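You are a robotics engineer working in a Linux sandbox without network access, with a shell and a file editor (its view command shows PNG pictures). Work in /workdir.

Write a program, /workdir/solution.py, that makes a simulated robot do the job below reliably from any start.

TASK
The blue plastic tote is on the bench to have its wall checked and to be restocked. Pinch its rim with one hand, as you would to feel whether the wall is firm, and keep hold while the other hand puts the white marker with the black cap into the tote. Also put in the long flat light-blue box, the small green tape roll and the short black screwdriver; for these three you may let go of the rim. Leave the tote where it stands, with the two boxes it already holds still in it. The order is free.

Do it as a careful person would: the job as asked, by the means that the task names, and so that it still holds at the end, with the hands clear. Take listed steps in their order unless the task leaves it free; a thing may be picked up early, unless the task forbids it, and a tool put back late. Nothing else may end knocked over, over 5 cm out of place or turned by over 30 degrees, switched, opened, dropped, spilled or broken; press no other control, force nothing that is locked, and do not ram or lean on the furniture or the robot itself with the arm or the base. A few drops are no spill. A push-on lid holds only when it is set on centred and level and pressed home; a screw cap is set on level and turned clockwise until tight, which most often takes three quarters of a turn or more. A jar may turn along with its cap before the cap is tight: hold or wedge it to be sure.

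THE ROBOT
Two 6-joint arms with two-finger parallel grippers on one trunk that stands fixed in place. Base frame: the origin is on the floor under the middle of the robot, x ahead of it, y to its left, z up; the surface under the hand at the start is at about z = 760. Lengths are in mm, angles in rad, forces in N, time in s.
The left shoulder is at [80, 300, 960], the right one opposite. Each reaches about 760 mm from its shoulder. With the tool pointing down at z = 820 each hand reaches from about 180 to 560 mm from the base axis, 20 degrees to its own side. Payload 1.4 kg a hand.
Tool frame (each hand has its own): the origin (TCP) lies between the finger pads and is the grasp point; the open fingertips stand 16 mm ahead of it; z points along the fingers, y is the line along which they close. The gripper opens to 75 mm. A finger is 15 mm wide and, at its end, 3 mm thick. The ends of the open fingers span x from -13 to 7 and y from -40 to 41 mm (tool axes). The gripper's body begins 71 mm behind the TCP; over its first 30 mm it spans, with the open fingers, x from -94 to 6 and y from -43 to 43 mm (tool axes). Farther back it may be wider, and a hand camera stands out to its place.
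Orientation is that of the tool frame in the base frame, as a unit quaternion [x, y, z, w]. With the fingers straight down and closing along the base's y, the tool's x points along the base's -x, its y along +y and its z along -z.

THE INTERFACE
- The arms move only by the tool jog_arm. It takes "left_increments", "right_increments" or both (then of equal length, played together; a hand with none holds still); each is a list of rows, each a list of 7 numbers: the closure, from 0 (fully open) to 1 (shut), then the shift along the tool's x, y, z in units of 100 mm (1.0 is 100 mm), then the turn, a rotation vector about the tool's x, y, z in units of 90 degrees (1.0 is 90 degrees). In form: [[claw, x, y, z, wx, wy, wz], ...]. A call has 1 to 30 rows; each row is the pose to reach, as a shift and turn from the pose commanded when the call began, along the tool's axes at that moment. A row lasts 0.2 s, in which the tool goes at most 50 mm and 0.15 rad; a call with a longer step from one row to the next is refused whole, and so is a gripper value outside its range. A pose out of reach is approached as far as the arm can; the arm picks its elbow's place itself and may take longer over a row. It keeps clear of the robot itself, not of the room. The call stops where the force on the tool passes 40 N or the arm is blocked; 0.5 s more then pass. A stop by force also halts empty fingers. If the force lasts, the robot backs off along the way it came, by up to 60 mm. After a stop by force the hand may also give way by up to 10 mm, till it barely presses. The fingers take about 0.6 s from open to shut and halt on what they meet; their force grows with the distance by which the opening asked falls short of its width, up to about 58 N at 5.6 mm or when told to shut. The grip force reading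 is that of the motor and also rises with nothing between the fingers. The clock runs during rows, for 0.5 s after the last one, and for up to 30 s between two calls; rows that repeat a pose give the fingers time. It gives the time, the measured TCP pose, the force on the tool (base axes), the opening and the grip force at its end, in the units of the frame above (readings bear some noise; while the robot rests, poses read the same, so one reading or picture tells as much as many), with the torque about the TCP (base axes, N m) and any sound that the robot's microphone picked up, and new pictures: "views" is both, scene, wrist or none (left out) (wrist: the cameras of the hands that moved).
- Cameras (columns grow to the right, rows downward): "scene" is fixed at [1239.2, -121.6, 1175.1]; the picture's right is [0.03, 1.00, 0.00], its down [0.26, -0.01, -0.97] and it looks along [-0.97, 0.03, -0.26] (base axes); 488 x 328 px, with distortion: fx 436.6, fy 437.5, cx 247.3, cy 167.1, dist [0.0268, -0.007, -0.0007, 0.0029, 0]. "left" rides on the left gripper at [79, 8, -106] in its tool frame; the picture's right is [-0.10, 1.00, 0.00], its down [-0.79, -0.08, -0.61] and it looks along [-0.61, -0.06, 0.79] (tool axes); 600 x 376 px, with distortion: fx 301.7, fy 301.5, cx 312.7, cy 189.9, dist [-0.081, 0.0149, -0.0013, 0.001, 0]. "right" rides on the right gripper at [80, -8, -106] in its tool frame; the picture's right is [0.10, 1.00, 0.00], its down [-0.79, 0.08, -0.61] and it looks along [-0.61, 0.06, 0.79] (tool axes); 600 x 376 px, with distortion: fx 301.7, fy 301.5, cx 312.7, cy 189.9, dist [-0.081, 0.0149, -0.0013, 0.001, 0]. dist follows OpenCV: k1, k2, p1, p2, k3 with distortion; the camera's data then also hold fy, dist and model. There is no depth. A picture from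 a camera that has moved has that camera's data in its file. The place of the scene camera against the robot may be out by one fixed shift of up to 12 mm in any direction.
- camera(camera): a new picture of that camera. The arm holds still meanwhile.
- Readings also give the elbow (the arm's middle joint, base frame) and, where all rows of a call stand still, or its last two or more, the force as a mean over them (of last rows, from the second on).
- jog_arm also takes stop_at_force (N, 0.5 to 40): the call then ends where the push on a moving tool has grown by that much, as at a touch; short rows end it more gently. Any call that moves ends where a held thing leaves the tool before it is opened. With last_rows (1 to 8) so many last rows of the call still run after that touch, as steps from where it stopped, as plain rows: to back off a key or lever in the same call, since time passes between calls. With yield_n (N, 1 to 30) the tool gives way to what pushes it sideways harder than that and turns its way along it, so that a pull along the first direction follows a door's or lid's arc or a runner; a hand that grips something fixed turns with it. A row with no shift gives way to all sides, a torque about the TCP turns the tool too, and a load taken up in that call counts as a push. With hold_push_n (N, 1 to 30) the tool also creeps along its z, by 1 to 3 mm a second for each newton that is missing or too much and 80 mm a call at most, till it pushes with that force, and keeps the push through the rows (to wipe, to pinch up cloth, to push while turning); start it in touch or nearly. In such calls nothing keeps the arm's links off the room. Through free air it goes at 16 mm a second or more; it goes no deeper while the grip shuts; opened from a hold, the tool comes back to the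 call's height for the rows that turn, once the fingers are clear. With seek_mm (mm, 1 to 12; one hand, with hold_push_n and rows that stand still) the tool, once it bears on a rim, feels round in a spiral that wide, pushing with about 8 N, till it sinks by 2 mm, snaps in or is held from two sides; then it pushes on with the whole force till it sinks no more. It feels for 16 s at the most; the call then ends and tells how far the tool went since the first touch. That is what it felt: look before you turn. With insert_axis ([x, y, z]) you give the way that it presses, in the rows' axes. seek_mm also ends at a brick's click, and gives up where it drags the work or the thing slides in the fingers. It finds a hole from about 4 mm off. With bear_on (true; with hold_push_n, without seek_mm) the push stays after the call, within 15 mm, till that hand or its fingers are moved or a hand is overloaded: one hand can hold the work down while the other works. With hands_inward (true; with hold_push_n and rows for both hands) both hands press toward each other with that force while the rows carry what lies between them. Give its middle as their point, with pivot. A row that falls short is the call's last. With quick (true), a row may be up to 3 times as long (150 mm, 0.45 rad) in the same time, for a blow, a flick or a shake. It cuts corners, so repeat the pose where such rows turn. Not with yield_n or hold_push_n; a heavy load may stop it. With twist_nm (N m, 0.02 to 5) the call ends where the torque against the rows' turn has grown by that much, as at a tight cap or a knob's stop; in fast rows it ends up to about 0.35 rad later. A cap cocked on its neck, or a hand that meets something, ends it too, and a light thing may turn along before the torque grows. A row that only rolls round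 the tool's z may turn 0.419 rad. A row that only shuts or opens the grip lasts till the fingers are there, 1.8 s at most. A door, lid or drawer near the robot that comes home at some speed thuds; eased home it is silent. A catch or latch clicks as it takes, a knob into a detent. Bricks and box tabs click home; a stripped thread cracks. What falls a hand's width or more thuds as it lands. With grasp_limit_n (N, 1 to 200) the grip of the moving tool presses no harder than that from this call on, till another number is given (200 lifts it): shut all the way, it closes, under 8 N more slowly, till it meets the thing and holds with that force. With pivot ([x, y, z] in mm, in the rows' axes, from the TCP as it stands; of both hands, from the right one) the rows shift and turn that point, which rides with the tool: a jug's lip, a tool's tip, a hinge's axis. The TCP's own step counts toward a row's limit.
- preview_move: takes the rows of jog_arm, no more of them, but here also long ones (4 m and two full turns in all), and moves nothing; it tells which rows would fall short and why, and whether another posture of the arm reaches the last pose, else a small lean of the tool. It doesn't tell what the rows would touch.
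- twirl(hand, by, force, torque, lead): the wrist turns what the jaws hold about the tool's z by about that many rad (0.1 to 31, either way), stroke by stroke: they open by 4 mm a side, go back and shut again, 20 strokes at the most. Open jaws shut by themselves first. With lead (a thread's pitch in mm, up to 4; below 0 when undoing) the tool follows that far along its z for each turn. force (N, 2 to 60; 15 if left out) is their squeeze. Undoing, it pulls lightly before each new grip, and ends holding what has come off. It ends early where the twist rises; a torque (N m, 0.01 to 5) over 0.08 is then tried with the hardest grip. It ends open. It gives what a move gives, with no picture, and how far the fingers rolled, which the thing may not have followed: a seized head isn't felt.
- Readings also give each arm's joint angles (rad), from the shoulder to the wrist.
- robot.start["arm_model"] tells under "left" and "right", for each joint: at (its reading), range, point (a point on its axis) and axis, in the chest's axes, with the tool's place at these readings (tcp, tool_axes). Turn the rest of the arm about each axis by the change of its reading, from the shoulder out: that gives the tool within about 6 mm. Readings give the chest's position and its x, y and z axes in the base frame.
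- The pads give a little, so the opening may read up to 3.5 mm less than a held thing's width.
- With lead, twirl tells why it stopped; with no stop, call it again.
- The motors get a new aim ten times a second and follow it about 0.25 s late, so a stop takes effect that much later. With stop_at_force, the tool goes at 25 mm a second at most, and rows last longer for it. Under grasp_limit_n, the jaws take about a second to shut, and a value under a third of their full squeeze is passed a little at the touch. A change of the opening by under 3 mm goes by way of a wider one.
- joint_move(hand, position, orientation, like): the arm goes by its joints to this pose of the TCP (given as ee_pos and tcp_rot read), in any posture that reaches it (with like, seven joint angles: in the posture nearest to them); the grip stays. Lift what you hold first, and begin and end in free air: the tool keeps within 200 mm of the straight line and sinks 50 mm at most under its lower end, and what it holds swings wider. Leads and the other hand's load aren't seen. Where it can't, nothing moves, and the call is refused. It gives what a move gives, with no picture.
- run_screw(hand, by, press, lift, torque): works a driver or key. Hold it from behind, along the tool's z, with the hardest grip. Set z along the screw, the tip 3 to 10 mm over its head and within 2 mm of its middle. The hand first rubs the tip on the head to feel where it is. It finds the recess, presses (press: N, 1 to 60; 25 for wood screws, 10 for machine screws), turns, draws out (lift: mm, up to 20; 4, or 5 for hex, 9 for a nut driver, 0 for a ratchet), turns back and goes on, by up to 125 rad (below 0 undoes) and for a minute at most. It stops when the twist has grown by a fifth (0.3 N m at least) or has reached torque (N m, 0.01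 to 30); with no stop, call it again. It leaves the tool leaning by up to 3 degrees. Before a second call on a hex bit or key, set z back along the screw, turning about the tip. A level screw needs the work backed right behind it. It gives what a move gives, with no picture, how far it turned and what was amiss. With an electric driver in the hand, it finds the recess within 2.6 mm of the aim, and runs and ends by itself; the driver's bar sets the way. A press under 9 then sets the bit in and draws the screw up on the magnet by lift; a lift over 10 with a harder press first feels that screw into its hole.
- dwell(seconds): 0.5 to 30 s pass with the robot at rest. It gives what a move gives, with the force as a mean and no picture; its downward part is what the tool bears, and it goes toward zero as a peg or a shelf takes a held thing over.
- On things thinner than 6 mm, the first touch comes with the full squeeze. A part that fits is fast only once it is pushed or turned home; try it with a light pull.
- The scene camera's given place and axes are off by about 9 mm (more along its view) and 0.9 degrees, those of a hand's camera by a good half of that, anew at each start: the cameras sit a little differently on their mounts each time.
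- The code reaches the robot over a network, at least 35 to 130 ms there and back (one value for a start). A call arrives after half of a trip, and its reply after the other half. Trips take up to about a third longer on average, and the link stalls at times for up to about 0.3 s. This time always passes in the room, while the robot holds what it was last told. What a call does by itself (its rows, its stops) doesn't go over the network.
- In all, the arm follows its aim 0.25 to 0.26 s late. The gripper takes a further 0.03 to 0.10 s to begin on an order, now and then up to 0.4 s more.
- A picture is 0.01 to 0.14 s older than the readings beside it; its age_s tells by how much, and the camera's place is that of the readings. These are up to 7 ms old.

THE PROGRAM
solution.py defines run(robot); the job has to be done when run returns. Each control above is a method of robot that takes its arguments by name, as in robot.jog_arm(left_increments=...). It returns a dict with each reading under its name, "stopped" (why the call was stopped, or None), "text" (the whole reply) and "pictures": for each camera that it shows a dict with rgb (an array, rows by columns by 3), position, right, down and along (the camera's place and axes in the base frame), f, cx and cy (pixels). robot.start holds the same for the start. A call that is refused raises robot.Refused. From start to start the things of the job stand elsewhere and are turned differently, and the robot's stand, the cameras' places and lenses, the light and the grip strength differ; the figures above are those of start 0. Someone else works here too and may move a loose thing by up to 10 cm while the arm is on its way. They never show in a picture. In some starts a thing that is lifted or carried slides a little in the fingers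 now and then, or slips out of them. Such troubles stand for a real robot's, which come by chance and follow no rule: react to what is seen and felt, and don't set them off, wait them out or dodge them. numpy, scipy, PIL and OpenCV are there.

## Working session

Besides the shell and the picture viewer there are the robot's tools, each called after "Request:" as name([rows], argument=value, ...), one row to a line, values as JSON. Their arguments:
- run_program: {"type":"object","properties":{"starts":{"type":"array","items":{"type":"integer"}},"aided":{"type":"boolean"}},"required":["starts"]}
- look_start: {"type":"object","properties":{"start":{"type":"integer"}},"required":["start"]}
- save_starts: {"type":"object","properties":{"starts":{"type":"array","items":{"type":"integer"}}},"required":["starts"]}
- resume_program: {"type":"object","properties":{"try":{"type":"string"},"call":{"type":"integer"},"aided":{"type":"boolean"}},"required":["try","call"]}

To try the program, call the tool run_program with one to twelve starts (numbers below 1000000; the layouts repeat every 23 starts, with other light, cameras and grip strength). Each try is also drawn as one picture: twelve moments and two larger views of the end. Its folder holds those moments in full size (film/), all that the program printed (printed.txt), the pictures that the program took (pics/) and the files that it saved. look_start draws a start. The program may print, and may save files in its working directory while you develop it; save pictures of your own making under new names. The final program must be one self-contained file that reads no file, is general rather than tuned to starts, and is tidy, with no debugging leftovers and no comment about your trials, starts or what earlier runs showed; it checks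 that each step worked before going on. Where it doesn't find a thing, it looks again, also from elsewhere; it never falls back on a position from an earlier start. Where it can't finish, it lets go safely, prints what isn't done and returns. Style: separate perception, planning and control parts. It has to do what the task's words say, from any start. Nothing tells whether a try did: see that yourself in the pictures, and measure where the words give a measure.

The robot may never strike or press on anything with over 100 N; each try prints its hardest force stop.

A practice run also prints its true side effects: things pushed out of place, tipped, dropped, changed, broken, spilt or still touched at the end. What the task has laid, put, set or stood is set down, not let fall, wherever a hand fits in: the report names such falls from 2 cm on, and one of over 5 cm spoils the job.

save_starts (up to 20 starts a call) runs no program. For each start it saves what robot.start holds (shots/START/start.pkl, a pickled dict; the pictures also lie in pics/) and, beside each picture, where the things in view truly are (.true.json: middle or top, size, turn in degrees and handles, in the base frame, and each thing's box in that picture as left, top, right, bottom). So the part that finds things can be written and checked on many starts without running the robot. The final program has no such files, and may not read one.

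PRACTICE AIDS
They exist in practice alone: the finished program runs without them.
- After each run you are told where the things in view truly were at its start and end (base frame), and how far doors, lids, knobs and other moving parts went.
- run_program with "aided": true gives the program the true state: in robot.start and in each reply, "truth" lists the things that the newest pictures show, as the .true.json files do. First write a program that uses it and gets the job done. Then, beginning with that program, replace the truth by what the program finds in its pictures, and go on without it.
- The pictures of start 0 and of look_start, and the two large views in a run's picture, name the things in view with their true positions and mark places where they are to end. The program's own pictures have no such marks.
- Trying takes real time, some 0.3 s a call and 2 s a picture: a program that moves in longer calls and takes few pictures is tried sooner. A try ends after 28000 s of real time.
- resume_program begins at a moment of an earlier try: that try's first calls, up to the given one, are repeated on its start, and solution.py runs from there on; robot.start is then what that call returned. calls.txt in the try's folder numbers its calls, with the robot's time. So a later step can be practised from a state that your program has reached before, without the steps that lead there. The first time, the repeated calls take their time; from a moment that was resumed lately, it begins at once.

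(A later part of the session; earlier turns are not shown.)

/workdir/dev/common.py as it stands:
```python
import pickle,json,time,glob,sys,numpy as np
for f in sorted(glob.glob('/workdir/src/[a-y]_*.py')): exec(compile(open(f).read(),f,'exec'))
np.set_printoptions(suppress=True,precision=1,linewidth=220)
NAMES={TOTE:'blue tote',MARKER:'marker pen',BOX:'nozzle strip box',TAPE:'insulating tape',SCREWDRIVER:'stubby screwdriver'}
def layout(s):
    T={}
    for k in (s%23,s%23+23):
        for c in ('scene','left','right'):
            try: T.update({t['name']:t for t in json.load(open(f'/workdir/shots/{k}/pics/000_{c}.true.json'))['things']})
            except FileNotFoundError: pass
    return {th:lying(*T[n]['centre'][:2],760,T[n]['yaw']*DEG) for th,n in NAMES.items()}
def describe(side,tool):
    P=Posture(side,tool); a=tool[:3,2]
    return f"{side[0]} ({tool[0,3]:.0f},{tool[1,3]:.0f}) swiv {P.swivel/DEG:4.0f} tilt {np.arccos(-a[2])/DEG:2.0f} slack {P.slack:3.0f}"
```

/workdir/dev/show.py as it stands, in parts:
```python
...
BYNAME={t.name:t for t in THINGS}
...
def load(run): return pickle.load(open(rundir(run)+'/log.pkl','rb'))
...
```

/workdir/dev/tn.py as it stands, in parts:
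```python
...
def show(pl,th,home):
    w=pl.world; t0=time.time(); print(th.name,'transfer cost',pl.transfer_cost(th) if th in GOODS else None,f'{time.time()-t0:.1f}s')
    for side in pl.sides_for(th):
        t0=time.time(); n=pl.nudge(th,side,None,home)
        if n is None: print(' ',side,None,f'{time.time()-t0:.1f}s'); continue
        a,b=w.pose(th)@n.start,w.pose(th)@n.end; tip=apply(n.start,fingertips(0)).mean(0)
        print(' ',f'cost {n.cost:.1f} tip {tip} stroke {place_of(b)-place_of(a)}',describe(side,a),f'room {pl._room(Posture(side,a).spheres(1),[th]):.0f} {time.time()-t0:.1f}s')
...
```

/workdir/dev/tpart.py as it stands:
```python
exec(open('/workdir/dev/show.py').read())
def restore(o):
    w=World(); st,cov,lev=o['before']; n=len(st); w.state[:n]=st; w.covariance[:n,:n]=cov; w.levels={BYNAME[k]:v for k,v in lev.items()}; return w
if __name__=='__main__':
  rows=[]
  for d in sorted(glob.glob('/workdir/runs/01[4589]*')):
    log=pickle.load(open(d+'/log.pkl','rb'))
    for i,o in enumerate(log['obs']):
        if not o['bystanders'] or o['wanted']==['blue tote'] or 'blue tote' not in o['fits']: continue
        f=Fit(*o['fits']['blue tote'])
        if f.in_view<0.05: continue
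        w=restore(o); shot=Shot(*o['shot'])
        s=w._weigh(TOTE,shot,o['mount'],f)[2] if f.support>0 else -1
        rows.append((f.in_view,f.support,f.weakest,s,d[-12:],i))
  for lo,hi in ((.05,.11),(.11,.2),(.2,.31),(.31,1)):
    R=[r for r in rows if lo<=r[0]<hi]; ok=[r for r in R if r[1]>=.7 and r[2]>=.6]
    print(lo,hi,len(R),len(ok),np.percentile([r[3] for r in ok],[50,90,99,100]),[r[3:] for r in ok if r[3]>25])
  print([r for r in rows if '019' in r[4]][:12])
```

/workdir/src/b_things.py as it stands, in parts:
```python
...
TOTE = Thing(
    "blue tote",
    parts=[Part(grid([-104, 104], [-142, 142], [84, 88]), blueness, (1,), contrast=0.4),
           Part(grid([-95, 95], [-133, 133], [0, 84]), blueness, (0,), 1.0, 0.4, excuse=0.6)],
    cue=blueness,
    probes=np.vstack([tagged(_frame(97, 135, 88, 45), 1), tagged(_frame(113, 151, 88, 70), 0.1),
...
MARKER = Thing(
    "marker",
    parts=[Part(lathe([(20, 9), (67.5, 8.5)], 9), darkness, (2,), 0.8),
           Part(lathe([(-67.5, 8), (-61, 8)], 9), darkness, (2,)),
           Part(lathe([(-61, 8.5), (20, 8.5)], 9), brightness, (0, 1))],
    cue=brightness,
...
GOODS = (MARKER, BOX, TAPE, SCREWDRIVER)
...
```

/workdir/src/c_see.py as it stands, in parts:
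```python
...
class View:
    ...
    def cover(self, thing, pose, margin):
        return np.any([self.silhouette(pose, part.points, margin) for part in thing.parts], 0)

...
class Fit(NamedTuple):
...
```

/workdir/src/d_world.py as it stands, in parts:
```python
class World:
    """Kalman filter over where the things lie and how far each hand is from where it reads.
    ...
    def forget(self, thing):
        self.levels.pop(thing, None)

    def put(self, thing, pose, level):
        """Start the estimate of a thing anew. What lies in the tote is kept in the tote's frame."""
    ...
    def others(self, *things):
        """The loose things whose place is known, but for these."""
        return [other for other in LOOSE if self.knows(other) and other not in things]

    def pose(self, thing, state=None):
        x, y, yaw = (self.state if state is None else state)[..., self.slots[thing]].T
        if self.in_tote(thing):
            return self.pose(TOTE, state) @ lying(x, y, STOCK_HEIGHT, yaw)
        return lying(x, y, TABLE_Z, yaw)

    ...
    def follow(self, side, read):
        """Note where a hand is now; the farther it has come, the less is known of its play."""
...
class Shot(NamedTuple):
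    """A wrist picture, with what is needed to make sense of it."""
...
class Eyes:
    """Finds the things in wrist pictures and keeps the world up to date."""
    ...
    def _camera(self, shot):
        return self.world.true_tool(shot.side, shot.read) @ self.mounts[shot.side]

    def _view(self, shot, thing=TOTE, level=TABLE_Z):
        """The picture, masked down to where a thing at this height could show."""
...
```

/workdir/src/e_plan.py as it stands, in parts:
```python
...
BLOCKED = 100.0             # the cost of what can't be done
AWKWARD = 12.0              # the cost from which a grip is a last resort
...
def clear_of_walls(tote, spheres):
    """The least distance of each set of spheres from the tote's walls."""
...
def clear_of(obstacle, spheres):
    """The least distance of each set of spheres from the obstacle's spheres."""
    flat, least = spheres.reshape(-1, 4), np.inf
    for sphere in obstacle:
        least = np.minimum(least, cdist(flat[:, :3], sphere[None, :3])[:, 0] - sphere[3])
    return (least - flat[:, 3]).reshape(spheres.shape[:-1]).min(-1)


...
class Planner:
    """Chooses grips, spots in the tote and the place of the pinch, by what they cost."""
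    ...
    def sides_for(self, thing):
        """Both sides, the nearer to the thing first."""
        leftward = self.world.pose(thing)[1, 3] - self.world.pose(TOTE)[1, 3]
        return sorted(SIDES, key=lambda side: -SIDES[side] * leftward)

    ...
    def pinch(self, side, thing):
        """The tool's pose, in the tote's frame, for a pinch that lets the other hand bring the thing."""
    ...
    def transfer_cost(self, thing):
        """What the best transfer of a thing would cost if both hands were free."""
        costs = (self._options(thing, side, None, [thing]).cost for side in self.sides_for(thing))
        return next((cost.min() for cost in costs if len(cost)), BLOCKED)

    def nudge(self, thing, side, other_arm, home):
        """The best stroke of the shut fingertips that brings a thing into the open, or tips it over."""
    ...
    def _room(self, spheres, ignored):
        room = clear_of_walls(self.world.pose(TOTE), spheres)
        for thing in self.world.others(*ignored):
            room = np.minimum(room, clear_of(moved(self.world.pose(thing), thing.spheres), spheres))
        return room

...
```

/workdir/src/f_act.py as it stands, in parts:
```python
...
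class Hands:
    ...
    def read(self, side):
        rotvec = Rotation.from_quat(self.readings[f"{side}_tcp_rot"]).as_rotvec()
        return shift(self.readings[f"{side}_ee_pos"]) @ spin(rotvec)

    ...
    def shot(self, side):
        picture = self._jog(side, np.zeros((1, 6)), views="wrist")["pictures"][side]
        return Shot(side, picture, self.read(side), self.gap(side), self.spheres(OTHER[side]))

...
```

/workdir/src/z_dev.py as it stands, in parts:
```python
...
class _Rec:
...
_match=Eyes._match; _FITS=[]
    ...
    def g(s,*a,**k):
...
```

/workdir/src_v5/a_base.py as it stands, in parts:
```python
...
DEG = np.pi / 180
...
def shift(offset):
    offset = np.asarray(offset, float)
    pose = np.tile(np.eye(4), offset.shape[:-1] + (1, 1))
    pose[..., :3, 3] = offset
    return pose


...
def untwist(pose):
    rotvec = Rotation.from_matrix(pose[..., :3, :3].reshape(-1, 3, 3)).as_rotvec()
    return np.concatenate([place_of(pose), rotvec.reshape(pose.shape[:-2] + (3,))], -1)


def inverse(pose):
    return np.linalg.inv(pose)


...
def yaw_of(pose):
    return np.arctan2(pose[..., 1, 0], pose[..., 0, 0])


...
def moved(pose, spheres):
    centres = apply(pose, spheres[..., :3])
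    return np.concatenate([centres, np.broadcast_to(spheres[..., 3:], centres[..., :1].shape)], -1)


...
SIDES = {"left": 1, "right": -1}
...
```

View /workdir/dev/z.png

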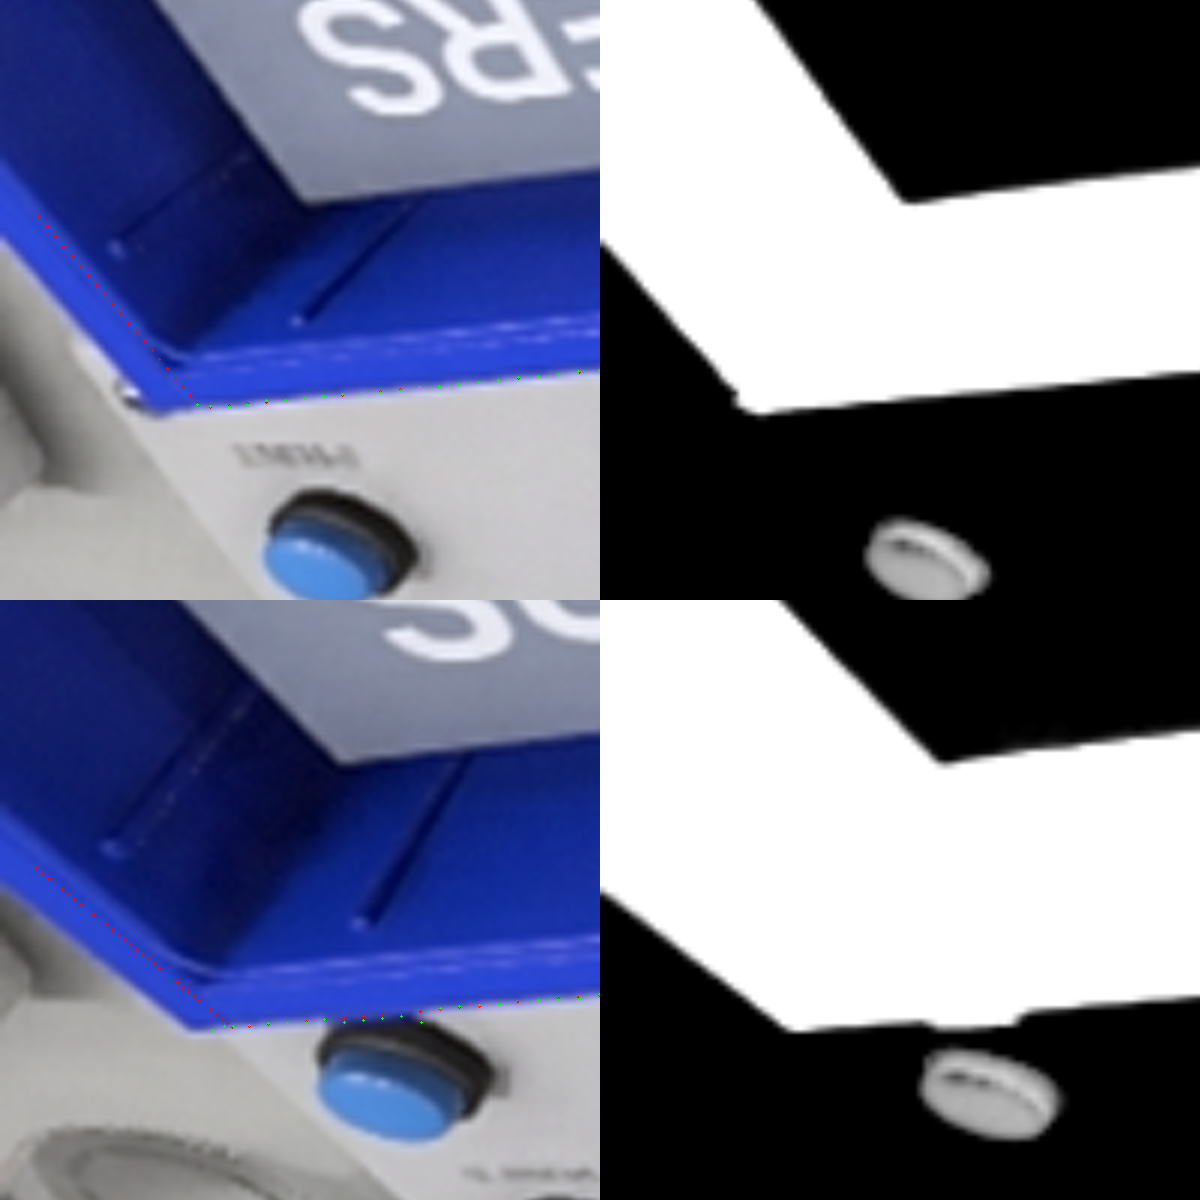

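```bash
cd /workdir && cat > dev/trefit.py <<'E'
exec(open('/workdir/dev/tpart.py').read().split("if __name__=='__main__':\n  rows")[0])
def eyes_for(o):
    w=restore(o); e=Eyes(w); shot=Shot(*o['shot']); e.mounts[shot.side]=o['mount']; e.bench_colours[shot.side]=o['bench']; w.follow(shot.side,shot.read); return w,e,shot
if __name__=='__main__':
  for d in sorted(glob.glob('/workdir/runs/02[0-8]*')):
    try: log=pickle.load(open(d+'/log.pkl','rb'))
    except Exception: continue
    for i,o in enumerate(log['obs']):
        if not o['bystanders'] or o['wanted']!=['blue tote'] or 'blue tote' not in o['fits']: continue
        f=Fit(*o['fits']['blue tote'])
        if f.weakest>0.6: continue
        try: w,e,shot=eyes_for(o)
        except Exception as x: print(x); continue
        v=e._view(shot)
        if o['held']: v.usable[v.cover(BYNAME[o['held']],inverse(o['mount'])@o['in_hand'],8)]=0
        cam=e._camera(shot); g=e._match(v,cam,TOTE,cam@f.pose,Eyes.NUDGES[:1])
        print(d[-12:],i,f"s{f.support:.2f} w{f.weakest:.2f} v{f.in_view:.2f} -> s{g.support:.2f} w{g.weakest:.2f} v{g.in_view:.2f}",untwist(inverse(f.pose)@g.pose)*[1,1,1,57,57,57])
E
python dev/trefit.py
```

```text
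024_start310 40 s0.97 w0.57 v0.52 -> s0.98 w0.60 v0.51 [ 0.   0.   0.1 -0.   0.   0. ]
could not broadcast input array from shape (45,) into shape (42,)
could not broadcast input array from shape (45,) into shape (42,)
could not broadcast input array from shape (45,) into shape (42,)
028_start325 55 s0.88 w0.16 v0.33 -> s0.99 w1.00 v0.31 [-3.9  0.   5.5 -0.  -0.5 -0. ]
028_start325 60 s0.90 w0.19 v0.32 -> s0.99 w0.99 v0.30 [-2.7 -0.1  3.8  0.  -0.   0. ]
028_start325 142 s0.84 w0.12 v0.25 -> s0.99 w1.00 v0.23 [-3.4 -1.4  3.   0.  -0.  -0. ]
```

```bash
cd /workdir && cat dev/troubles.py; cat dev/stress.py; cat dev/cands.py dev/cscore.py; timeout 500 python dev/troubles.py 2>&1 | tail -70
```

```text
exec(open('/workdir/dev/show.py').read())
G={v for v in NAMES.values()}
for d in sorted(glob.glob('/workdir/runs/0*')):
    try: log=pickle.load(open(d+'/log.pkl','rb'))
    except Exception: continue
    if int(d.split('/')[-1][:3])<5: continue
    last={}; held=None; slips=[]; t_close=0
    for n,(k,r) in enumerate(log['calls'],1):
        h='left' if 'left_increments' in k else 'right'
        if k.get('grasp_limit_n')==25: t_close=r['time_s']; n_close=n; p0=np.array(r[h+'_ee_pos']); w=r[h+'_finger_gap']
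        if r['stopped'] and 'left the tool' in r['stopped']:
            print(d[-12:],f"SLIP w{w:.0f} #{n} (+{n-n_close} calls, {r['time_s']-t_close:.1f}s) from {p0.round()} at {np.array(r[h+'_ee_pos']).round()}"); slips.append(n)
        for t in r.get('truth') or []:
            if t['name'] not in G: continue
            c=np.r_[t['centre'],t.get('yaw',0) or 0]
            if t['name'] in last:
                a=last[t['name']][0]
                if a[2]<790 or t['name']=='blue tote':
                  if norm(c[:2]-a[:2])>12 and (c[2]<790 or t['name']=='blue tote'): print(d[-12:],f"   #{last[t['name']][1]}-#{n} {t['name']} {a.round()} -> {c.round()} d{norm(c[:2]-a[:2]):.0f} yaw {(c[3]-a[3]+180)%360-180:.0f}")
            last[t['name']]=(c,n)
exec(open('/workdir/dev/common.py').read())
def make(seed,far=False):
    rng=np.random.default_rng(seed)
    while True:
        base=layout(int(rng.choice([7,10,11,12])) if far else int(rng.integers(23)))
        L={t:lying(*(P[:2,3]+rng.uniform(-20,20,2)),760,rng.uniform(-np.pi,np.pi)) for t,P in base.items()}
        S={t:moved(L[t],t.spheres) for t in GOODS}
        loc=[np.abs(apply(inverse(L[TOTE]),S[t][:,:3])[:,:2])-RIM_OUTER for t in GOODS]
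        if min((l.max(1)-S[t][:,3]).min() for l,t in zip(loc,GOODS))<30: continue
        if min(clear_of(S[a],S[b]) for a in GOODS for b in GOODS if a is not b)<20: continue
        return L,rng
def simulate(L,rng,verbose=False):
    w=World()
    for th,P in L.items(): w.put(th,P,760.)
    for side in SIDES: w.state[w.slots[side][:6]]=rng.normal(0,1,6)*np.array([.7,.7,1,2,1.5,1.5])*DEG
    pl=Planner(w); out=[]
    for ps in reversed(pl.sides_for(MARKER)):
        pin=pl.pinch(ps,MARKER)
        if pin is not None: break
    else: return ['NO PINCH']
    tool=w.pose(TOTE)@pin; rem=list(GOODS)
    while rem:
        th=rem[0]; tr=None
        for side in pl.sides_for(th):
            if th is MARKER and side==ps: continue
            other=Posture(ps,tool).spheres(12) if th is MARKER else Posture(OTHER[side],upright([280,-340*SIDES[side],1000],0,.2)).spheres(75)
            tr=pl.transfers(rem,side,other)
            if tr: break
        rem.pop(0)
        if tr is None: out.append(f'{th.name[:5]} NONE(at {L[th][:2,3].round()} {yaw_of(L[th])/DEG:.0f} grips {len(pl._grips(th,pl.sides_for(th)[0],None)[0])})'); continue
        out.append(f'{th.name[:5]} {tr.side[0]} {tr.cost:.1f} {tr.spot[:2,3].round()}')
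        w.put(th,w.pose(TOTE)@shift(np.r_[rng.normal(0,4,2),0])@tr.spot@turn(Z,rng.normal(0,3)*DEG),826.)
    return out
if __name__=='__main__':
    far=sys.argv[1]=='far'
    for seed in eval(sys.argv[2]):
        L,rng=make(seed,far); t0=time.time()
        print(seed,'tote',L[TOTE][:2,3].round(),f'{yaw_of(L[TOTE])/DEG%180:.0f}',*simulate(L,rng),f'{time.time()-t0:.0f}s',sep=' | ',flush=True)
# dump all candidates of all logged searches
exec(open('/workdir/dev/tpart.py').read().split("if __name__=='__main__':\n  rows")[0])
from multiprocessing import Pool
TN={'blue tote':'blue tote','marker':'marker pen','light-blue box':'nozzle strip box','light-blue box on its edge':'nozzle strip box','tape roll':'insulating tape','screwdriver':'stubby screwdriver'}
def work(d):
    out=[]
    try: log=pickle.load(open(d+'/log.pkl','rb'))
    except Exception: return out
    for n,o in enumerate(log['disc']):
        thing=BYNAME[o['thing']]
        if ONLY and thing.name not in ONLY: continue
        if 'levels' not in o or TN[thing.name] not in o['truth']: continue
        w=restore(o); e=Eyes(w); e.mounts=o['mounts']; e.bench_colours=o['bench']; shots=[Shot(*x) for x in o['shots']]
        t=o['truth'][TN[thing.name]]; C=[]
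        for (k,shot),level in product(enumerate(shots),o['levels']):
            view,camera=e._view(shot,thing,level),e._camera(shot)
            for other in w.others(thing): view.usable[view.cover(other,inverse(camera)@w.pose(other),0)]=0
            for pose in search(view,camera,thing,level,e._area(level)):
                fit=e._match(view,camera,thing,pose,e.NUDGES[:7 if thing is TOTE else 1]); P=camera@fit.pose
                C.append(dict(k=k,level=level,P=P,s=fit.support,w=fit.weakest,v=fit.in_view,l=likeness(view,thing,fit.pose)))
        out.append(dict(run=d.split('/')[-1],n=n,thing=thing.name,truth=(np.array(t['centre']),t.get('yaw') or 0),C=C,shots=len(shots)))
    return out
ONLY=[a for a in sys.argv[3:]]
if __name__=='__main__':
    ds=[d for d in sorted(glob.glob('/workdir/runs/0*')) if int(d.split('/')[-1][:3])>=int(sys.argv[2])]
    with Pool(2) as p: R=sum(p.map(work,ds,1),[])
    pickle.dump(R,open(sys.argv[1],'wb')); print(len(R))
import pickle,sys,numpy as np
from numpy.linalg import norm
R=pickle.load(open(sys.argv[1],'rb'))
ramp=lambda v,a,b:np.clip((v-a)/(b-a),0,1)
yaw=lambda P:np.degrees(np.arctan2(P[1,0],P[0,0]))
def dyaw(a,b,th):
    per={'tape roll':1e-3,'blue tote':180,'light-blue box':180,'light-blue box on its edge':180}.get(th,360)
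    return abs((a-b+per/2)%per-per/2)
def q0(c): return c['s']*np.sqrt(c['w'])*ramp(c['v'],0,.8)*np.sqrt(c['l'])
def q1(c): return c['s']*np.sqrt(c['w'])*ramp(c['v'],0,1)*np.sqrt(c['l'])
def single(q):
    return lambda C,th:[q(c) for c in C]
def backed(q,f):
    def g(C,th):
        out=[]
        for c in C:
            o=[q(d) for d in C if d['k']!=c['k'] and d['level']==c['level'] and norm(d['P'][:2,3]-c['P'][:2,3])<25 and dyaw(yaw(d['P']),yaw(c['P']),th)<20]
            out.append(f(q(c),min(max(o,default=0),q(c))))
        return out
    return g
S={'q0':single(q0),'q1':single(q1),'b0.3':backed(q0,lambda a,b:0.7*a+0.3*b),'b1.3':backed(q1,lambda a,b:0.7*a+0.3*b),'b.5':backed(q0,lambda a,b:0.5*a+0.5*b)}
if __name__=='__main__':
  for th in sorted({r['thing'] for r in R}):
    print(th)
    for name,sc in S.items():
        T,F,bad=[],[],[]
        for r in R:
            if r['thing']!=th or not r['C']: continue
            q=np.array(sc(r['C'],th)); c,y=r['truth']
            ok=np.array([norm(d['P'][:2,3]-c[:2])<(60 if th=="blue tote" else 45) and dyaw(yaw(d['P']),y,th)<25 for d in r['C']])
            t,f=q[ok].max(initial=0),q[~ok].max(initial=0); T.append(t); F.append(f)
            if f>0.3 and f>t: bad.append(f"{r['run'][:3]}.{r['run'][9:]}:{r['n']}({t:.2f}/{f:.2f})")
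        T,F=np.array(T),np.array(F)
        print(f"  {name:5} n{len(T)} true",np.percentile(T[T>0],[0,5,20,50]).round(2),'false',np.percentile(F,[50,80,95,100]).round(2),*bad[:6])
024_start311    #33-#34 marker pen [ 535. -282.  769.   11.] -> [ 567. -275.  769.   11.] d33 yaw 0
025_start312    #247-#248 stubby screwdriver [ 544. -233.  777.  -12.] -> [ 517. -270.  770.  -33.] d46 yaw -21
025_start312    #278-#279 stubby screwdriver [ 515. -270.  770.  -36.] -> [ 509. -289.  778.  -36.] d20 yaw 0
025_start313    #274-#275 nozzle strip box [437. 224. 783.  19.] -> [417. 279. 783.  19.] d59 yaw 0
025_start313    #297-#298 nozzle strip box [417. 279. 783.  19.] -> [396. 340. 783.  19.] d65 yaw 0
025_start313    #320-#321 nozzle strip box [395. 340. 783.  19.] -> [415. 283. 783.  13.] d60 yaw -6
025_start313    #367-#368 nozzle strip box [415. 283. 783.  13.] -> [400. 346. 783.  14.] d65 yaw 1
025_start313    #390-#391 nozzle strip box [400. 346. 783.  14.] -> [415. 285. 783.  15.] d63 yaw 1
025_start313    #418-#419 insulating tape [-113.  449.   50.  -94.] -> [-601.  435.    9. -108.] d488 yaw -14
025_start313    #746-#747 nozzle strip box [415. 285. 783.  15.] -> [397. 335. 783.  41.] d53 yaw 26
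025_start313    #795-#796 nozzle strip box [397. 336. 783.  41.] -> [434. 289. 783.  24.] d60 yaw -17
025_start313    #846-#847 nozzle strip box [434. 289. 783.  24.] -> [410. 345. 783.  24.] d61 yaw 0
025_start313    #868-#869 nozzle strip box [410. 345. 783.  24.] -> [433. 292. 783.  22.] d58 yaw -2
025_start314    #33-#34 marker pen [ 429. -387.  769.  151.] -> [ 419. -337.  769.  151.] d51 yaw 0
025_start314 SLIP w45 #115 (+1 calls, 2.2s) from [499. 231. 776.] at [498. 230. 889.]
025_start314 SLIP w35 #257 (+1 calls, 2.1s) from [ 471. -500.  776.] at [ 469. -498.  893.]
025_start314    #256-#257 stubby screwdriver [ 450. -512.  776. -146.] -> [ 437. -511.  776. -146.] d13 yaw 0
025_start315    #41-#42 marker pen [ 544. -222.  769.  166.] -> [ 588. -230.  782.  173.] d45 yaw 7
025_start315 SLIP w16 #43 (+2 calls, 2.7s) from [ 561. -228.  775.] at [ 561. -228.  886.]
025_start315 SLIP w46 #179 (+1 calls, 2.2s) from [443. 202. 779.] at [439. 203. 893.]
025_start315    #315-#316 stubby screwdriver [-413. -670.  110. -109.] -> [-516. -764.   10. -153.] d139 yaw -44
025_start316    #314-#315 stubby screwdriver [ 595. -414.  776.  148.] -> [ 538. -409.  776.  150.] d57 yaw 2
025_start316    #315-#316 stubby screwdriver [ 538. -409.  776.  150.] -> [ 506. -405.  776.  154.] d32 yaw 4
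025_start316    #342-#343 stubby screwdriver [ 129. -310.  222. -117.] -> [   6. -455.   17. -134.] d190 yaw -17
025_start317    #191-#192 insulating tape [286. 420.  41. -74.] -> [225. 405.   9. -57.] d63 yaw 17
026_start313    #39-#40 nozzle strip box [437. 224. 783.  19.] -> [423. 268. 770.  19.] d46 yaw 0
027_start319    #55-#56 insulating tape [-157.  993.   36. -160.] -> [-285. 1092.    9. -120.] d162 yaw 40
028_start320    #30-#31 marker pen [ 414. -228.  769.  151.] -> [ 449. -165.  770.  153.] d72 yaw 2
028_start320    #45-#46 nozzle strip box [512. 322. 770.  99.] -> [497. 387. 770. 100.] d67 yaw 1
028_start320    #58-#59 stubby screwdriver [ 466. -355.  776.   36.] -> [ 468. -284.  776.  -17.] d71 yaw -53
028_start320    #93-#94 marker pen [ 449. -165.  770.  153.] -> [ 433. -192.  770.  123.] d31 yaw -30
028_start320    #115-#116 marker pen [ 434. -191.  770.  124.] -> [ 422. -210.  788.  123.] d22 yaw -1
028_start321    #22-#23 marker pen [ 400. -180.  769.   -8.] -> [ 400. -217.  770.  -12.] d37 yaw -4
028_start321    #23-#24 marker pen [ 400. -217.  770.  -12.] -> [ 398. -271.  769.  -30.] d54 yaw -18
028_start321    #35-#36 nozzle strip box [531. 397. 770. -67.] -> [455. 372. 770. -80.] d80 yaw -13
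028_start321    #35-#36 insulating tape [413. 378. 769. -76.] -> [399. 375. 769. -74.] d14 yaw 2
028_start321    #48-#49 stubby screwdriver [ 461. -363.  776. -104.] -> [ 481. -292.  776. -101.] d74 yaw 3
028_start321 SLIP w35 #184 (+1 calls, 2.0s) from [ 480. -272.  777.] at [ 479. -273.  896.]
028_start321 SLIP w35 #210 (+1 calls, 2.2s) from [ 472. -270.  777.] at [ 470. -270.  896.]
028_start321    #209-#210 stubby screwdriver [ 471. -288.  777.  -97.] -> [ 499. -299.  774. -113.] d30 yaw -16
028_start322    #29-#30 marker pen [ 432. -302.  769.   20.] -> [ 404. -218.  768.   -7.] d89 yaw -27
028_start322    #43-#44 nozzle strip box [526. 177. 770. 100.] -> [429. 208. 770.  77.] d102 yaw -23
028_start322    #43-#44 insulating tape [405. 265. 769. -84.] -> [388. 270. 769. -79.] d18 yaw 5
028_start322    #56-#57 nozzle strip box [429. 208. 770.  77.] -> [472. 192. 770.  54.] d46 yaw -23
028_start322    #56-#57 insulating tape [388. 270. 769. -79.] -> [467. 276. 769. -69.] d79 yaw 10
028_start323    #30-#31 marker pen [ 529. -230.  769.  -10.] -> [ 535. -162.  768.   17.] d68 yaw 27
028_start323    #54-#55 stubby screwdriver [ 503. -348.  776.  114.] -> [ 462. -259.  776.  113.] d98 yaw -1
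028_start323    #89-#90 marker pen [ 535. -162.  768.   17.] -> [ 520. -196.  768.  -21.] d37 yaw -38
028_start323    #110-#111 marker pen [ 520. -197.  768.  -21.] -> [ 511. -218.  775.  -21.] d23 yaw 0
028_start324    #29-#30 marker pen [ 390. -279.  769. -176.] -> [ 386. -210.  768. -176.] d69 yaw 0
028_start324    #44-#45 nozzle strip box [398. 342. 770. -33.] -> [389. 260. 770. -15.] d82 yaw 18
028_start324    #58-#59 stubby screwdriver [ 463. -467.  776.  162.] -> [ 442. -396.  776. -150.] d74 yaw 48
028_start325    #65-#66 marker pen [ 352. -207.  769. -172.] -> [ 443. -195.  769. -172.] d92 yaw 0
028_start325    #83-#84 nozzle strip box [363. 243. 770.  48.] -> [411. 189. 770.  41.] d72 yaw -7
028_start325    #172-#173 nozzle strip box [410. 191. 770.  41.] -> [407. 214. 783.  41.] d23 yaw 0
028_start325 SLIP w46 #174 (+2 calls, 3.5s) from [405. 183. 780.] at [401. 207. 906.]
028_start325    #173-#174 nozzle strip box [407. 214. 783.  41.] -> [428. 184. 783.  38.] d37 yaw -3
028_start325    #443-#444 nozzle strip box [428. 184. 783.  38.] -> [406. 210. 770.  39.] d34 yaw 1
028_start325    #465-#466 nozzle strip box [406. 210. 770.  39.] -> [389. 236. 770.  56.] d31 yaw 17
028_start326    #47-#48 marker pen [ 443. -242.  769.  -20.] -> [ 416. -317.  768.  -26.] d80 yaw -6
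028_start326    #60-#61 nozzle strip box [436. 256. 770. 149.] -> [464. 317. 770. 170.] d67 yaw 21
028_start326    #74-#75 marker pen [ 416. -316.  768.  -24.] -> [ 449. -250.  768.  -41.] d74 yaw -17
028_start326    #74-#75 stubby screwdriver [ 395. -366.  776.  -99.] -> [ 411. -287.  776. -102.] d81 yaw -3
028_start326    #96-#97 stubby screwdriver [ 417. -288.  779.  -99.] -> [ 404. -290.  776.  -89.] d13 yaw 10
028_start326    #103-#104 marker pen [ 451. -248.  768.  -43.] -> [ 445. -267.  776.  -43.] d20 yaw 0
028_start327    #30-#31 marker pen [ 480. -250.  769.    0.] -> [ 485. -210.  768.   39.] d40 yaw 39
028_start327    #43-#44 nozzle strip box [ 425.  209.  770. -174.] -> [423. 147. 770. 154.] d62 yaw -32
028_start327    #57-#58 insulating tape [561. 440. 769. 171.] -> [524. 355. 769. 175.] d93 yaw 4
028_start327    #94-#95 marker pen [ 488. -213.  769.   37.] -> [ 492. -234.  780.   37.] d21 yaw 0
028_start327    #135-#136 nozzle strip box [422. 145. 770. 155.] -> [429. 168. 782. 155.] d24 yaw 0
```

```bash
cd /workdir && ls runs | cut -c1-3 | uniq -c | tr '\n' ' '; for r in $(ls runs | cut -c1-3 | uniq); do d=$(ls -d runs/${r}_* | head -1); echo -n "$r:$(grep -c 'SABOT\|_shove\|_drop' $d/solution.py) "; done; echo; timeout 550 python dev/troubles.py 2>&1 | grep -v '^02[5-8]' | cut -c1-140
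```

```text
      1 003       1 004       1 005       6 006       1 007       4 008       6 009       9 010       1 011       1 012      10 013      12 014      10 015      12 016      11 017       2 018       1 019       1 020       1 021       1 022       1 023      12 024       6 025       1 026       2 027       8 028 003:0 004:0 005:0 006:0 007:0 008:0 009:0 010:0 011:0 012:0 013:0 014:0 015:0 016:0 017:0 018:0 019:0 020:0 021:0 022:0 023:0 024:0 025:1 026:0 027:6 028:6 
s/005_start2    #34-#35 marker pen [ 390. -279.  769. -176.] -> [ 441. -277.  769. -176.] d51 yaw 0
s/005_start2    #35-#36 marker pen [ 441. -277.  769. -176.] -> [ 462. -276.  769. -176.] d21 yaw 0
s/006_start0    #142-#143 stubby screwdriver [ 498. -407.  776. -164.] -> [ 495. -437.  777. -172.] d30 yaw -8
s/006_start0    #143-#144 stubby screwdriver [ 495. -437.  777. -172.] -> [ 492. -469.  776. -176.] d32 yaw -4
/006_start18 SLIP w61 #117 (+1 calls, 2.3s) from [417. 456. 774.] at [417. 456. 874.]
/006_start20    #58-#59 blue tote [417. -33. 804. -89.] -> [411. -17. 804. -82.] d17 yaw 7
/008_start18    #28-#29 marker pen [ 354. -273.  769.   80.] -> [ 383. -327.  769.   77.] d61 yaw -3
009_start102    #32-#33 marker pen [ 554. -239.  769.   81.] -> [ 568. -184.  769.   80.] d57 yaw -1
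010_start105    #86-#87 insulating tape [475. 359. 769. -99.] -> [427. 397. 769. -91.] d61 yaw 8
010_start108    #33-#34 marker pen [ 545. -221.  769.  166.] -> [ 525. -198.  769.  163.] d30 yaw -3
010_start108    #34-#35 marker pen [ 525. -198.  769.  163.] -> [ 512. -182.  769.  158.] d21 yaw -5
010_start108 SLIP w46 #77 (+3 calls, 4.9s) from [444. 200. 780.] at [471.  18. 901.]
010_start110    #105-#106 stubby screwdriver [ 440. -280.  776.   69.] -> [ 378. -285.  778.   75.] d62 yaw 6
010_start111    #104-#105 blue tote [500. -78. 804.  13.] -> [499. -49. 804.  16.] d29 yaw 3
010_start114    #32-#33 marker pen [ 400. -180.  769.   -8.] -> [ 457. -198.  769.   -9.] d60 yaw -1
013_start111 SLIP w46 #70 (+1 calls, 2.2s) from [371. 256. 777.] at [369. 256. 897.]
013_start111    #69-#70 nozzle strip box [ 371.  249.  770. -101.] -> [358. 251. 770. -95.] d13 yaw 6
013_start117    #32-#33 marker pen [ 390. -279.  769. -176.] -> [ 406. -219.  769. -177.] d62 yaw -1
013_start117    #33-#34 marker pen [ 406. -219.  769. -177.] -> [ 422. -187.  768.  179.] d36 yaw -4
013_start121    #113-#114 stubby screwdriver [ 567. -364.  776.  -58.] -> [ 556. -392.  777.  -53.] d30 yaw 5
013_start121    #114-#115 stubby screwdriver [ 556. -392.  777.  -53.] -> [ 535. -444.  776.  -39.] d56 yaw 14
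014_start124    #85-#86 insulating tape [393. 321. 769.  67.] -> [385. 298. 770.  66.] d24 yaw -1
014_start124    #86-#87 insulating tape [385. 298. 770.  66.] -> [362. 236. 769.  67.] d66 yaw 1
014_start127    #32-#33 marker pen [ 505. -289.  769.   11.] -> [ 472. -330.  769.    9.] d53 yaw -2
014_start128 SLIP w35 #126 (+1 calls, 2.3s) from [ 353. -373.  779.] at [ 352. -371.  902.]
014_start128    #125-#126 stubby screwdriver [ 378. -385.  777.  -36.] -> [ 415. -402.  777.  -33.] d41 yaw 3
014_start129    #34-#35 marker pen [ 478. -241.  769.  151.] -> [ 440. -209.  769.  149.] d50 yaw -2
014_start129 SLIP w60 #110 (+1 calls, 2.1s) from [470. 484. 776.] at [470. 482. 886.]
014_start129    #109-#110 insulating tape [471. 497. 770. -67.] -> [489. 501. 769. -75.] d18 yaw -8
014_start129 SLIP w35 #165 (+1 calls, 1.9s) from [ 544. -356.  779.] at [ 548. -357.  907.]
014_start131    #88-#89 insulating tape [527. 502. 769. 155.] -> [557. 504. 769. 154.] d30 yaw -1
014_start131    #89-#90 insulating tape [557. 504. 769. 154.] -> [586. 507. 769. 152.] d29 yaw -2
015_start152    #114-#115 stubby screwdriver [ 530. -379.  776. -111.] -> [ 469. -357.  777. -100.] d65 yaw 11
015_start152    #115-#116 stubby screwdriver [ 469. -357.  777. -100.] -> [ 422. -347.  776.  -86.] d48 yaw 14
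015_start152 SLIP w35 #138 (+1 calls, 2.5s) from [ 428. -320.  778.] at [ 425. -321.  901.]
015_start152    #137-#138 stubby screwdriver [ 428. -347.  776.  -87.] -> [ 424. -196.  770.   63.] d151 yaw 150
018_start219    #32-#33 marker pen [ 505. -289.  769.   11.] -> [ 542. -255.  769.   13.] d50 yaw 2
018_start219    #33-#34 marker pen [ 542. -255.  769.   13.] -> [ 561. -237.  769.   14.] d26 yaw 1
018_start222    #33-#34 marker pen [ 429. -387.  769.  151.] -> [ 437. -356.  770.  144.] d32 yaw -7
018_start222    #34-#35 marker pen [ 437. -356.  770.  144.] -> [ 453. -319.  768.  127.] d40 yaw -17
020_start219    #51-#52 marker pen [ 539. -205.  770.   13.] -> [ 555. -207.  770.   15.] d16 yaw 2
020_start219    #74-#75 marker pen [ 555. -207.  770.   15.] -> [ 566. -235.  770.   46.] d30 yaw 31
/021_start19    #263-#264 blue tote [499. -77. 804.  13.] -> [500. -64. 804.  12.] d13 yaw -1
022_start219    #32-#33 marker pen [ 539. -205.  770.   13.] -> [ 530. -254.  770.   18.] d50 yaw 5
023_start222    #71-#72 nozzle strip box [518. 228. 783. 104.] -> [487. 221. 770. 104.] d32 yaw 0
024_start301    #33-#34 marker pen [ 390. -279.  769. -176.] -> [ 435. -253.  769. -176.] d52 yaw 0
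024_start301    #34-#35 marker pen [ 435. -253.  769. -176.] -> [ 468. -234.  769. -177.] d38 yaw -1
024_start302    #87-#88 insulating tape [466. 494. 770. -44.] -> [491. 451. 769. -49.] d50 yaw -5
024_start303    #165-#166 stubby screwdriver [ 397. -360.  776. -100.] -> [ 443. -389.  778. -109.] d54 yaw -9
024_start303    #166-#167 stubby screwdriver [ 443. -389.  778. -109.] -> [ 491. -416.  774.  -95.] d55 yaw 14
024_start304    #35-#36 marker pen [ 480. -250.  769.    0.] -> [ 442. -287.  769.   -4.] d53 yaw -4
024_start304 SLIP w60 #115 (+1 calls, 2.3s) from [550. 438. 777.] at [550. 437. 892.]
024_start304 SLIP w61 #142 (+1 calls, 2.6s) from [547. 445. 778.] at [546. 443. 890.]
024_start304    #141-#142 insulating tape [557. 445. 770. 157.] -> [635. 381. 770.  26.] d101 yaw -131
024_start306 SLIP w45 #74 (+1 calls, 2.4s) from [517. 320. 775.] at [516. 318. 888.]
024_start306 SLIP w62 #125 (+1 calls, 2.4s) from [512. 564. 775.] at [509. 562. 886.]
024_start306    #124-#125 insulating tape [518. 568. 770. -31.] -> [425. 632. 769. -78.] d113 yaw -47
024_start308    #32-#33 marker pen [ 434. -227.  769.   88.] -> [ 453. -248.  769.   84.] d28 yaw -4
024_start308    #33-#34 marker pen [ 453. -248.  769.   84.] -> [ 491. -286.  769.   85.] d54 yaw 1
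024_start309    #34-#35 marker pen [ 554. -239.  769.   81.] -> [ 525. -226.  769.   80.] d32 yaw -1
024_start309    #35-#36 marker pen [ 525. -226.  769.   80.] -> [ 473. -210.  768.   82.] d54 yaw 2
024_start309 SLIP w60 #133 (+1 calls, 2.3s) from [625. 319. 775.] at [617. 318. 885.]
024_start309    #132-#133 insulating tape [629. 318. 770.  75.] -> [614. 316. 769.  77.] d15 yaw 2
024_start309 SLIP w35 #185 (+1 calls, 2.3s) from [ 580. -364.  779.] at [ 576. -362.  892.]
024_start311    #32-#33 marker pen [ 505. -289.  769.   11.] -> [ 535. -282.  769.   11.] d31 yaw 0
024_start311    #33-#34 marker pen [ 535. -282.  769.   11.] -> [ 567. -275.  769.   11.] d33 yaw 0
```

```bash
cd /workdir && cat > dev/mc.py <<'E'
exec(open('/workdir/dev/common.py').read())
from multiprocessing import Pool
def case(seed):
    rng=np.random.default_rng(seed); s=int(rng.integers(23)); L=layout(s)
    th=GOODS[rng.choice(4,p=[.5,.1,.2,.2])]; a=rng.uniform(0,2*np.pi); d=rng.uniform(50,100)
    w=World()
    for t,P in L.items(): w.put(t,P,760.)
    if th is not MARKER: w.forget(MARKER)
    pl=Planner(w); last=L[th]
    for x in np.arange(0,d,2.):
        P=shift([x*np.cos(a),x*np.sin(a),0])@L[th]
        S=moved(P,th.spheres)
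        if min(clear_of_walls(L[TOTE],S)+9,min(clear_of(moved(L[o],o.spheres),S) for o in w.others(th)))<0: break
        last=P
    w.put(th,last,760.); return s,th,w,pl
def work(seed):
    s,th,w,pl=case(seed)
    room=pl._room(moved(w.pose(th),th.spheres),[th])
    if room>45: return seed,th.name,'free'
    c=pl.transfer_cost(th)
    if c<AWKWARD: 
        if th is MARKER and all(pl.pinch(sd,th) is None for sd in SIDES): return seed,th.name,'NOPINCH'
        return seed,th.name,'ok'
    n=None
    for side in pl.sides_for(th):
        n=pl.nudge(th,side,None,w.first_places[th])
        if n: return seed,th.name,'nudge'
    return seed,th.name,'awkward' if c<BLOCKED else 'STUCK'
if __name__=='__main__':
    from collections import Counter
    with Pool(2) as p: R=p.map(work,range(int(sys.argv[1])),4)
    print(sorted(Counter(r[1:] for r in R).items()))
    for r in R:
        if r[2] in('STUCK','NOPINCH','awkward'):
            s,th,w,pl=case(r[0]); Q=inverse(w.pose(TOTE))@w.pose(th)
            print(r,s,w.pose(th)[:2,3],f'{yaw_of(w.pose(th))/DEG:.0f} in tote frame',Q[:2,3],f'{yaw_of(Q)/DEG:.0f} tote',w.pose(TOTE)[:2,3],f'{yaw_of(w.pose(TOTE))/DEG:.0f}')
E
export OMP_NUM_THREADS=1 OPENBLAS_NUM_THREADS=1; time timeout 570 python dev/mc.py 600
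```

```text
[(('light-blue box', 'free'), 37), (('light-blue box', 'ok'), 44), (('marker', 'awkward'), 1), (('marker', 'free'), 113), (('marker', 'nudge'), 26), (('marker', 'ok'), 140), (('screwdriver', 'free'), 122), (('screwdriver', 'nudge'), 2), (('screwdriver', 'ok'), 3), (('tape roll', 'free'), 79), (('tape roll', 'ok'), 33)]
(97, 'marker', 'awkward') 3 [ 254.7 -219. ] -172 in tote frame [-187.4 -178.5] -179 tote [419. -19.] 7
real	8m36.590s
user	16m32.120s
sys	0m17.256s
```

```bash
cd /workdir && grep -n -i 'force' runs/028_start325/trace.txt | cut -c1-330 | head; grep -n -B8 -A6 '#173 ' runs/028_start325/trace.txt | cut -c1-250; cat runs/028_start325/printed.txt
```

```text
107:  #81 t132.3 l n1 d[-1.1  4.9  8.4] F -> [335.4, 264.1, 792.9] gap 0.0 ff 0.1 F [-1.2, -0.1, 1.8] stopped in row 1 (left hand): the force on the tool passed its limit at 40 N (the readings are from after the stop); the commanded pose is now the measured one stops so far: 1, the hardest at 40 N
234-  #166 t285.8 l n1 d[ 4.1  6.1 12. ]  -> [407.3, 182.5, 808.9] gap 65.9 ff 0.0 F [1.3, -0.2, 2.7]  stops so far: 1, the hardest at 40 N
235-  #167 t286.6 l n1 d[1.2 0.8 7.8]  -> [406.5, 182.6, 802.0] gap 65.9 ff 0.0 F [-1.5, -0.8, 1.9]  stops so far: 1, the hardest at 40 N
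236-  #168 t287.9 l n1 d[ 2.4  1.4 18.9] F -> [407.8, 181.9, 784.0] gap 65.9 ff 0.1 F [3.4, -1.0, 0.4]  stops so far: 1, the hardest at 40 N
237-      SEE light-bl at [398. 192. 760.] 42 err [-13.   3.] 1 s0.93 w0.87 v0.65 l0.30 obs80
238-    obs80 left hand err [ 4. 13. -4.] [-1.9  3.7 -4.9] change [-0. -1.  1.] [ 0. -0.  0.] blue
239-  #170 t289.7 l n1 d[1.8 1.5 4.7] F -> [407.1, 182.2, 780.6] gap 65.9 ff 0.1 F [-1.4, -0.7, 3.2]  stops so far: 1, the hardest at 40 N
240-  #171 t290.5 l n1 d[0.7 1.  1.7] F -> [407.1, 182.3, 780.4] gap 65.9 ff 0.0 F [0.3, -0.2, 4.7]  stops so far: 1, the hardest at 40 N
241-  #172 t292.9 l n4 d[0. 0. 0.]  -> [405.3, 183.2, 779.8] gap 46.5 ff 20.8 F [-0.8, 0.4, 4.2]  stops so far: 1, the hardest at 40 N
242:  #173 t294.3 l n4 d[-20.4  18.1 -23.8]  -> [403.6, 208.9, 793.6] gap 46.4 ff 20.8 F [4.6, -2.6, -3.0]  stops so far: 1, the hardest at 40 N
243-  #174 t296.4 l n4 d[ -18.5   -8.9 -112.6]  -> [401.1, 207.3, 905.9] gap 19.3 ff 0.1 F [0.5, 0.7, 0.5] stopped in row 4 (left hand): the held thing left the tool; the commanded pose is now the measured one stops so far: 1, the hardest at 40 N
244-  #176 t298.7 l n2 d[0. 0. 0.]  -> [401.1, 208.4, 906.1] gap 58.3 ff 0.0 F [0.2, -0.7, 0.5]  stops so far: 1, the hardest at 40 N
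245-!! it has slipped out of the fingers
246-== put_back 
247-  #177 t299.5 l n1 d[ -2.3  -1.2 -15.2]  -> [400.5, 208.2, 917.1] gap 58.3 ff 0.1 F [-0.4, 0.5, -2.0]  stops so far: 1, the hardest at 40 N
248-  #178 t302.2 l n10 d[-98.1 147.2 -83.3]  -> [379.8, 382.8, 1006.7] gap 75.1 ff 0.1 F [6.4, 0.5, 3.4]  stops so far: 1, the hardest at 40 N
marker: the blue tote isn't seen where it was
marker: the marker isn't seen where it was
light-blue box: the light-blue box isn't seen where it was
light-blue box: it has slipped out of the fingers
light-blue box: the light-blue box lies 22 mm and 1 degrees from where it was thought to be
light-blue box: there is no way to take it up and bring it into the tote
light-blue box: the light-blue box lies 30 mm and 0 degrees from where it was thought to be
light-blue box: there is no way to take it up and bring it into the tote
tape roll: the tote isn't seen under it
screwdriver: the screwdriver isn't seen where it was
light-blue box: it had to be tipped over
light-blue box: it had to be pushed clear
light-blue box: there is no way to take it up and bring it into the tote
light-blue box: there is no way to take it up and bring it into the tote
The marker is in the tote.
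Not done: the light-blue box wasn't put into the tote.
The tape roll is in the tote.
The screwdriver is in the tote.
```

```bash
cd /workdir && sed -n 92,114p runs/028_start325/trace.txt | cut -c1-200; grep -l 'stops so far' runs/0*/trace.txt
```

```text
== push light-blue box left cost -65.0 tip [-13.1  31.   10. ] stroke [ 59.8 -54.1   0. ] tilt 10 slack 49 goal [310.6 264.4 785.8]
  #70 t121.0 l n10 d[ 10.1 -77.6  64.3]  -> [302.1, 273.0, 931.5] gap 74.9 ff 0.0 F [1.6, 1.9, 0.6] 
      SEE light-bl at [358. 257. 760.] 47 err [1. 7.] 0 s0.99 w0.91 v0.86 l0.67 obs51
    obs51 left hand err [11. 10. -7.] [-0.4  3.1 -5.5] change [-0. -0.  0.] [-0.2 -0.6 -0.1] blue
  #72 t123.5 l n5 d[-16.1  -8.5 113.6]  -> [343.0, 267.5, 826.2] gap 0.0 ff 45.1 F [-0.2, -0.1, 2.3] 
      SEE light-bl at [356. 260. 760.] 48 err [-1. 10.] 1 s0.99 w1.00 v0.44 l0.60 obs52
    obs52 left hand err [ 9. 10. -9.] [-0.4  3.2 -5.5] change [ 0.  0. -0.] [0. 0. 0.]
  #74 t125.3 l n1 d[ 2.2  9.1 14.3]  -> [336.5, 269.5, 809.4] gap 0.0 ff 45.2 F [0.1, -1.4, 2.3] 
  #75 t126.1 l n1 d[-1.5  2.7  8.4]  -> [335.1, 271.6, 801.9] gap 0.0 ff 45.5 F [0.2, -1.2, 1.4] 
  #76 t126.9 l n1 d[-1.4 -0.8  3.4]  -> [337.9, 272.0, 798.3] gap 0.0 ff 45.3 F [-0.1, -1.1, 3.1] 
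  #77 t128.0 l n1 d[ 1.9  2.8 13.3] F -> [338.2, 271.3, 795.2] gap 0.0 ff 45.2 F [-1.9, 1.3, 11.5] 
      SEE light-bl at [357. 258. 760.] 48 err [0. 8.] 1 s0.99 w1.00 v0.37 l0.62 obs53
    obs53 left hand err [ 9. 10. -9.] [-0.4  3.3 -5.5] change [ 0.  0. -0.] [0. 0. 0.]
  #79 t130.1 l n1 d[ 2.3  1.7 15.5] F -> [340.7, 267.2, 793.0] gap 0.0 ff 45.3 F [-6.5, 4.5, 25.4] 
  #80 t131.3 l n1 d[ 0.7  6.4 12.3] F -> [339.3, 266.6, 788.8] gap 0.0 ff 45.6 F [-5.6, 6.4, 33.9] 
  #81 t132.3 l n1 d[-1.1  4.9  8.4] F -> [335.4, 264.1, 792.9] gap 0.0 ff 0.1 F [-1.2, -0.1, 1.8] stopped in row 1 (left hand): the force on the tool passed its limit at 40 N (the readings are from af
  #82 t133.4 l n1 d[-6.   3.7  6.8] F -> [344.2, 272.3, 784.2] gap 0.0 ff 0.1 F [3.0, 2.3, 0.3]  stops so far: 1, the hardest at 40 N
  #83 t134.3 l n1 d[6.4 3.  3.4] F -> [338.4, 271.0, 780.2] gap 0.0 ff 0.0 F [-0.3, 1.3, 1.2]  stops so far: 1, the hardest at 40 N
  #84 t138.3 l n10 d[ -1.  -83.1  13.1] F -> [392.8, 210.3, 781.0] gap 0.0 ff 0.1 F [0.7, 0.2, 1.0]  stops so far: 1, the hardest at 40 N
  #85 t139.9 l n5 d[ -10.6  -27.4 -134.6]  -> [397.3, 211.6, 910.0] gap 0.0 ff 0.0 F [1.0, 0.0, -1.4]  stops so far: 1, the hardest at 40 N
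  #86 t142.5 l n10 d[ -24.5  143.2 -114.8]  -> [300.8, 338.9, 1003.6] gap 75.3 ff 0.0 F [2.6, -0.2, 2.4]  stops so far: 1, the hardest at 40 N
SABOTAGE light-blue box [343.5 250.4 760. ] [411.0, 189.0, 770.0] 41.0
== push screwdriver right cost -8.4 tip [19.  19.1 11. ] stroke [-30.6 107.1   0. ] tilt 30 slack 21 goal [ 662.5 -253.9  784.9]
runs/025_start312/trace.txt
runs/025_start317/trace.txt
runs/028_start325/trace.txt
```

```bash
cd /workdir && python - <<'E'
exec(open('/workdir/dev/show.py').read())
from collections import Counter
H=Counter()
for d in sorted(glob.glob('/workdir/runs/0*')):
    if int(d.split('/')[-1][:3])<14: continue
    try: log=pickle.load(open(d+'/log.pkl','rb'))
    except Exception: continue
    C=log['calls']
    for n in range(1,len(C)):
        k,r=C[n]; h='left' if 'left_increments' in k else 'right'
        if 'stop_at_force' not in k: continue
        f=C[n-1][1][h+'_contact_force'][2]; H[int(f//3*3)]+=1
        if f>9: print(d[-12:],n+1,f,r[h+'_contact_force'][2],np.array(r[h+'_ee_pos']),r[h+'_finger_gap'])
print(sorted(H.items()))
E
```

```text
025_start312 270 13.9 18.3 [ 495.1 -247.8  794.3] 60.0
025_start312 271 18.3 23.9 [ 495.7 -247.9  792.8] 60.0
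025_start312 272 23.9 27.3 [ 493.9 -248.1  790.4] 60.0
025_start312 273 27.3 31.2 [ 493.  -247.7  785.7] 60.0
025_start312 274 31.2 2.1 [ 491.2 -244.9  798.8] 60.2
025_start317 141 9.4 19.0 [422.3   9.8 866.8] 66.2
025_start317 142 19.0 23.5 [421.7   9.3 865.6] 66.3
025_start317 143 23.5 31.7 [421.1   9.2 860.3] 66.3
025_start317 144 31.7 4.7 [413.8  16.4 867. ] 66.4
028_start325 79 11.4 25.4 [340.7 267.2 793. ] 0.0
028_start325 80 25.4 33.9 [339.3 266.6 788.8] 0.0
028_start325 81 33.9 1.8 [335.4 264.1 792.9] 0.0
[(-3, 88), (0, 1269), (3, 68), (6, 4), (9, 2), (12, 1), (18, 2), (21, 2), (24, 1), (27, 1), (30, 2), (33, 1)]
```

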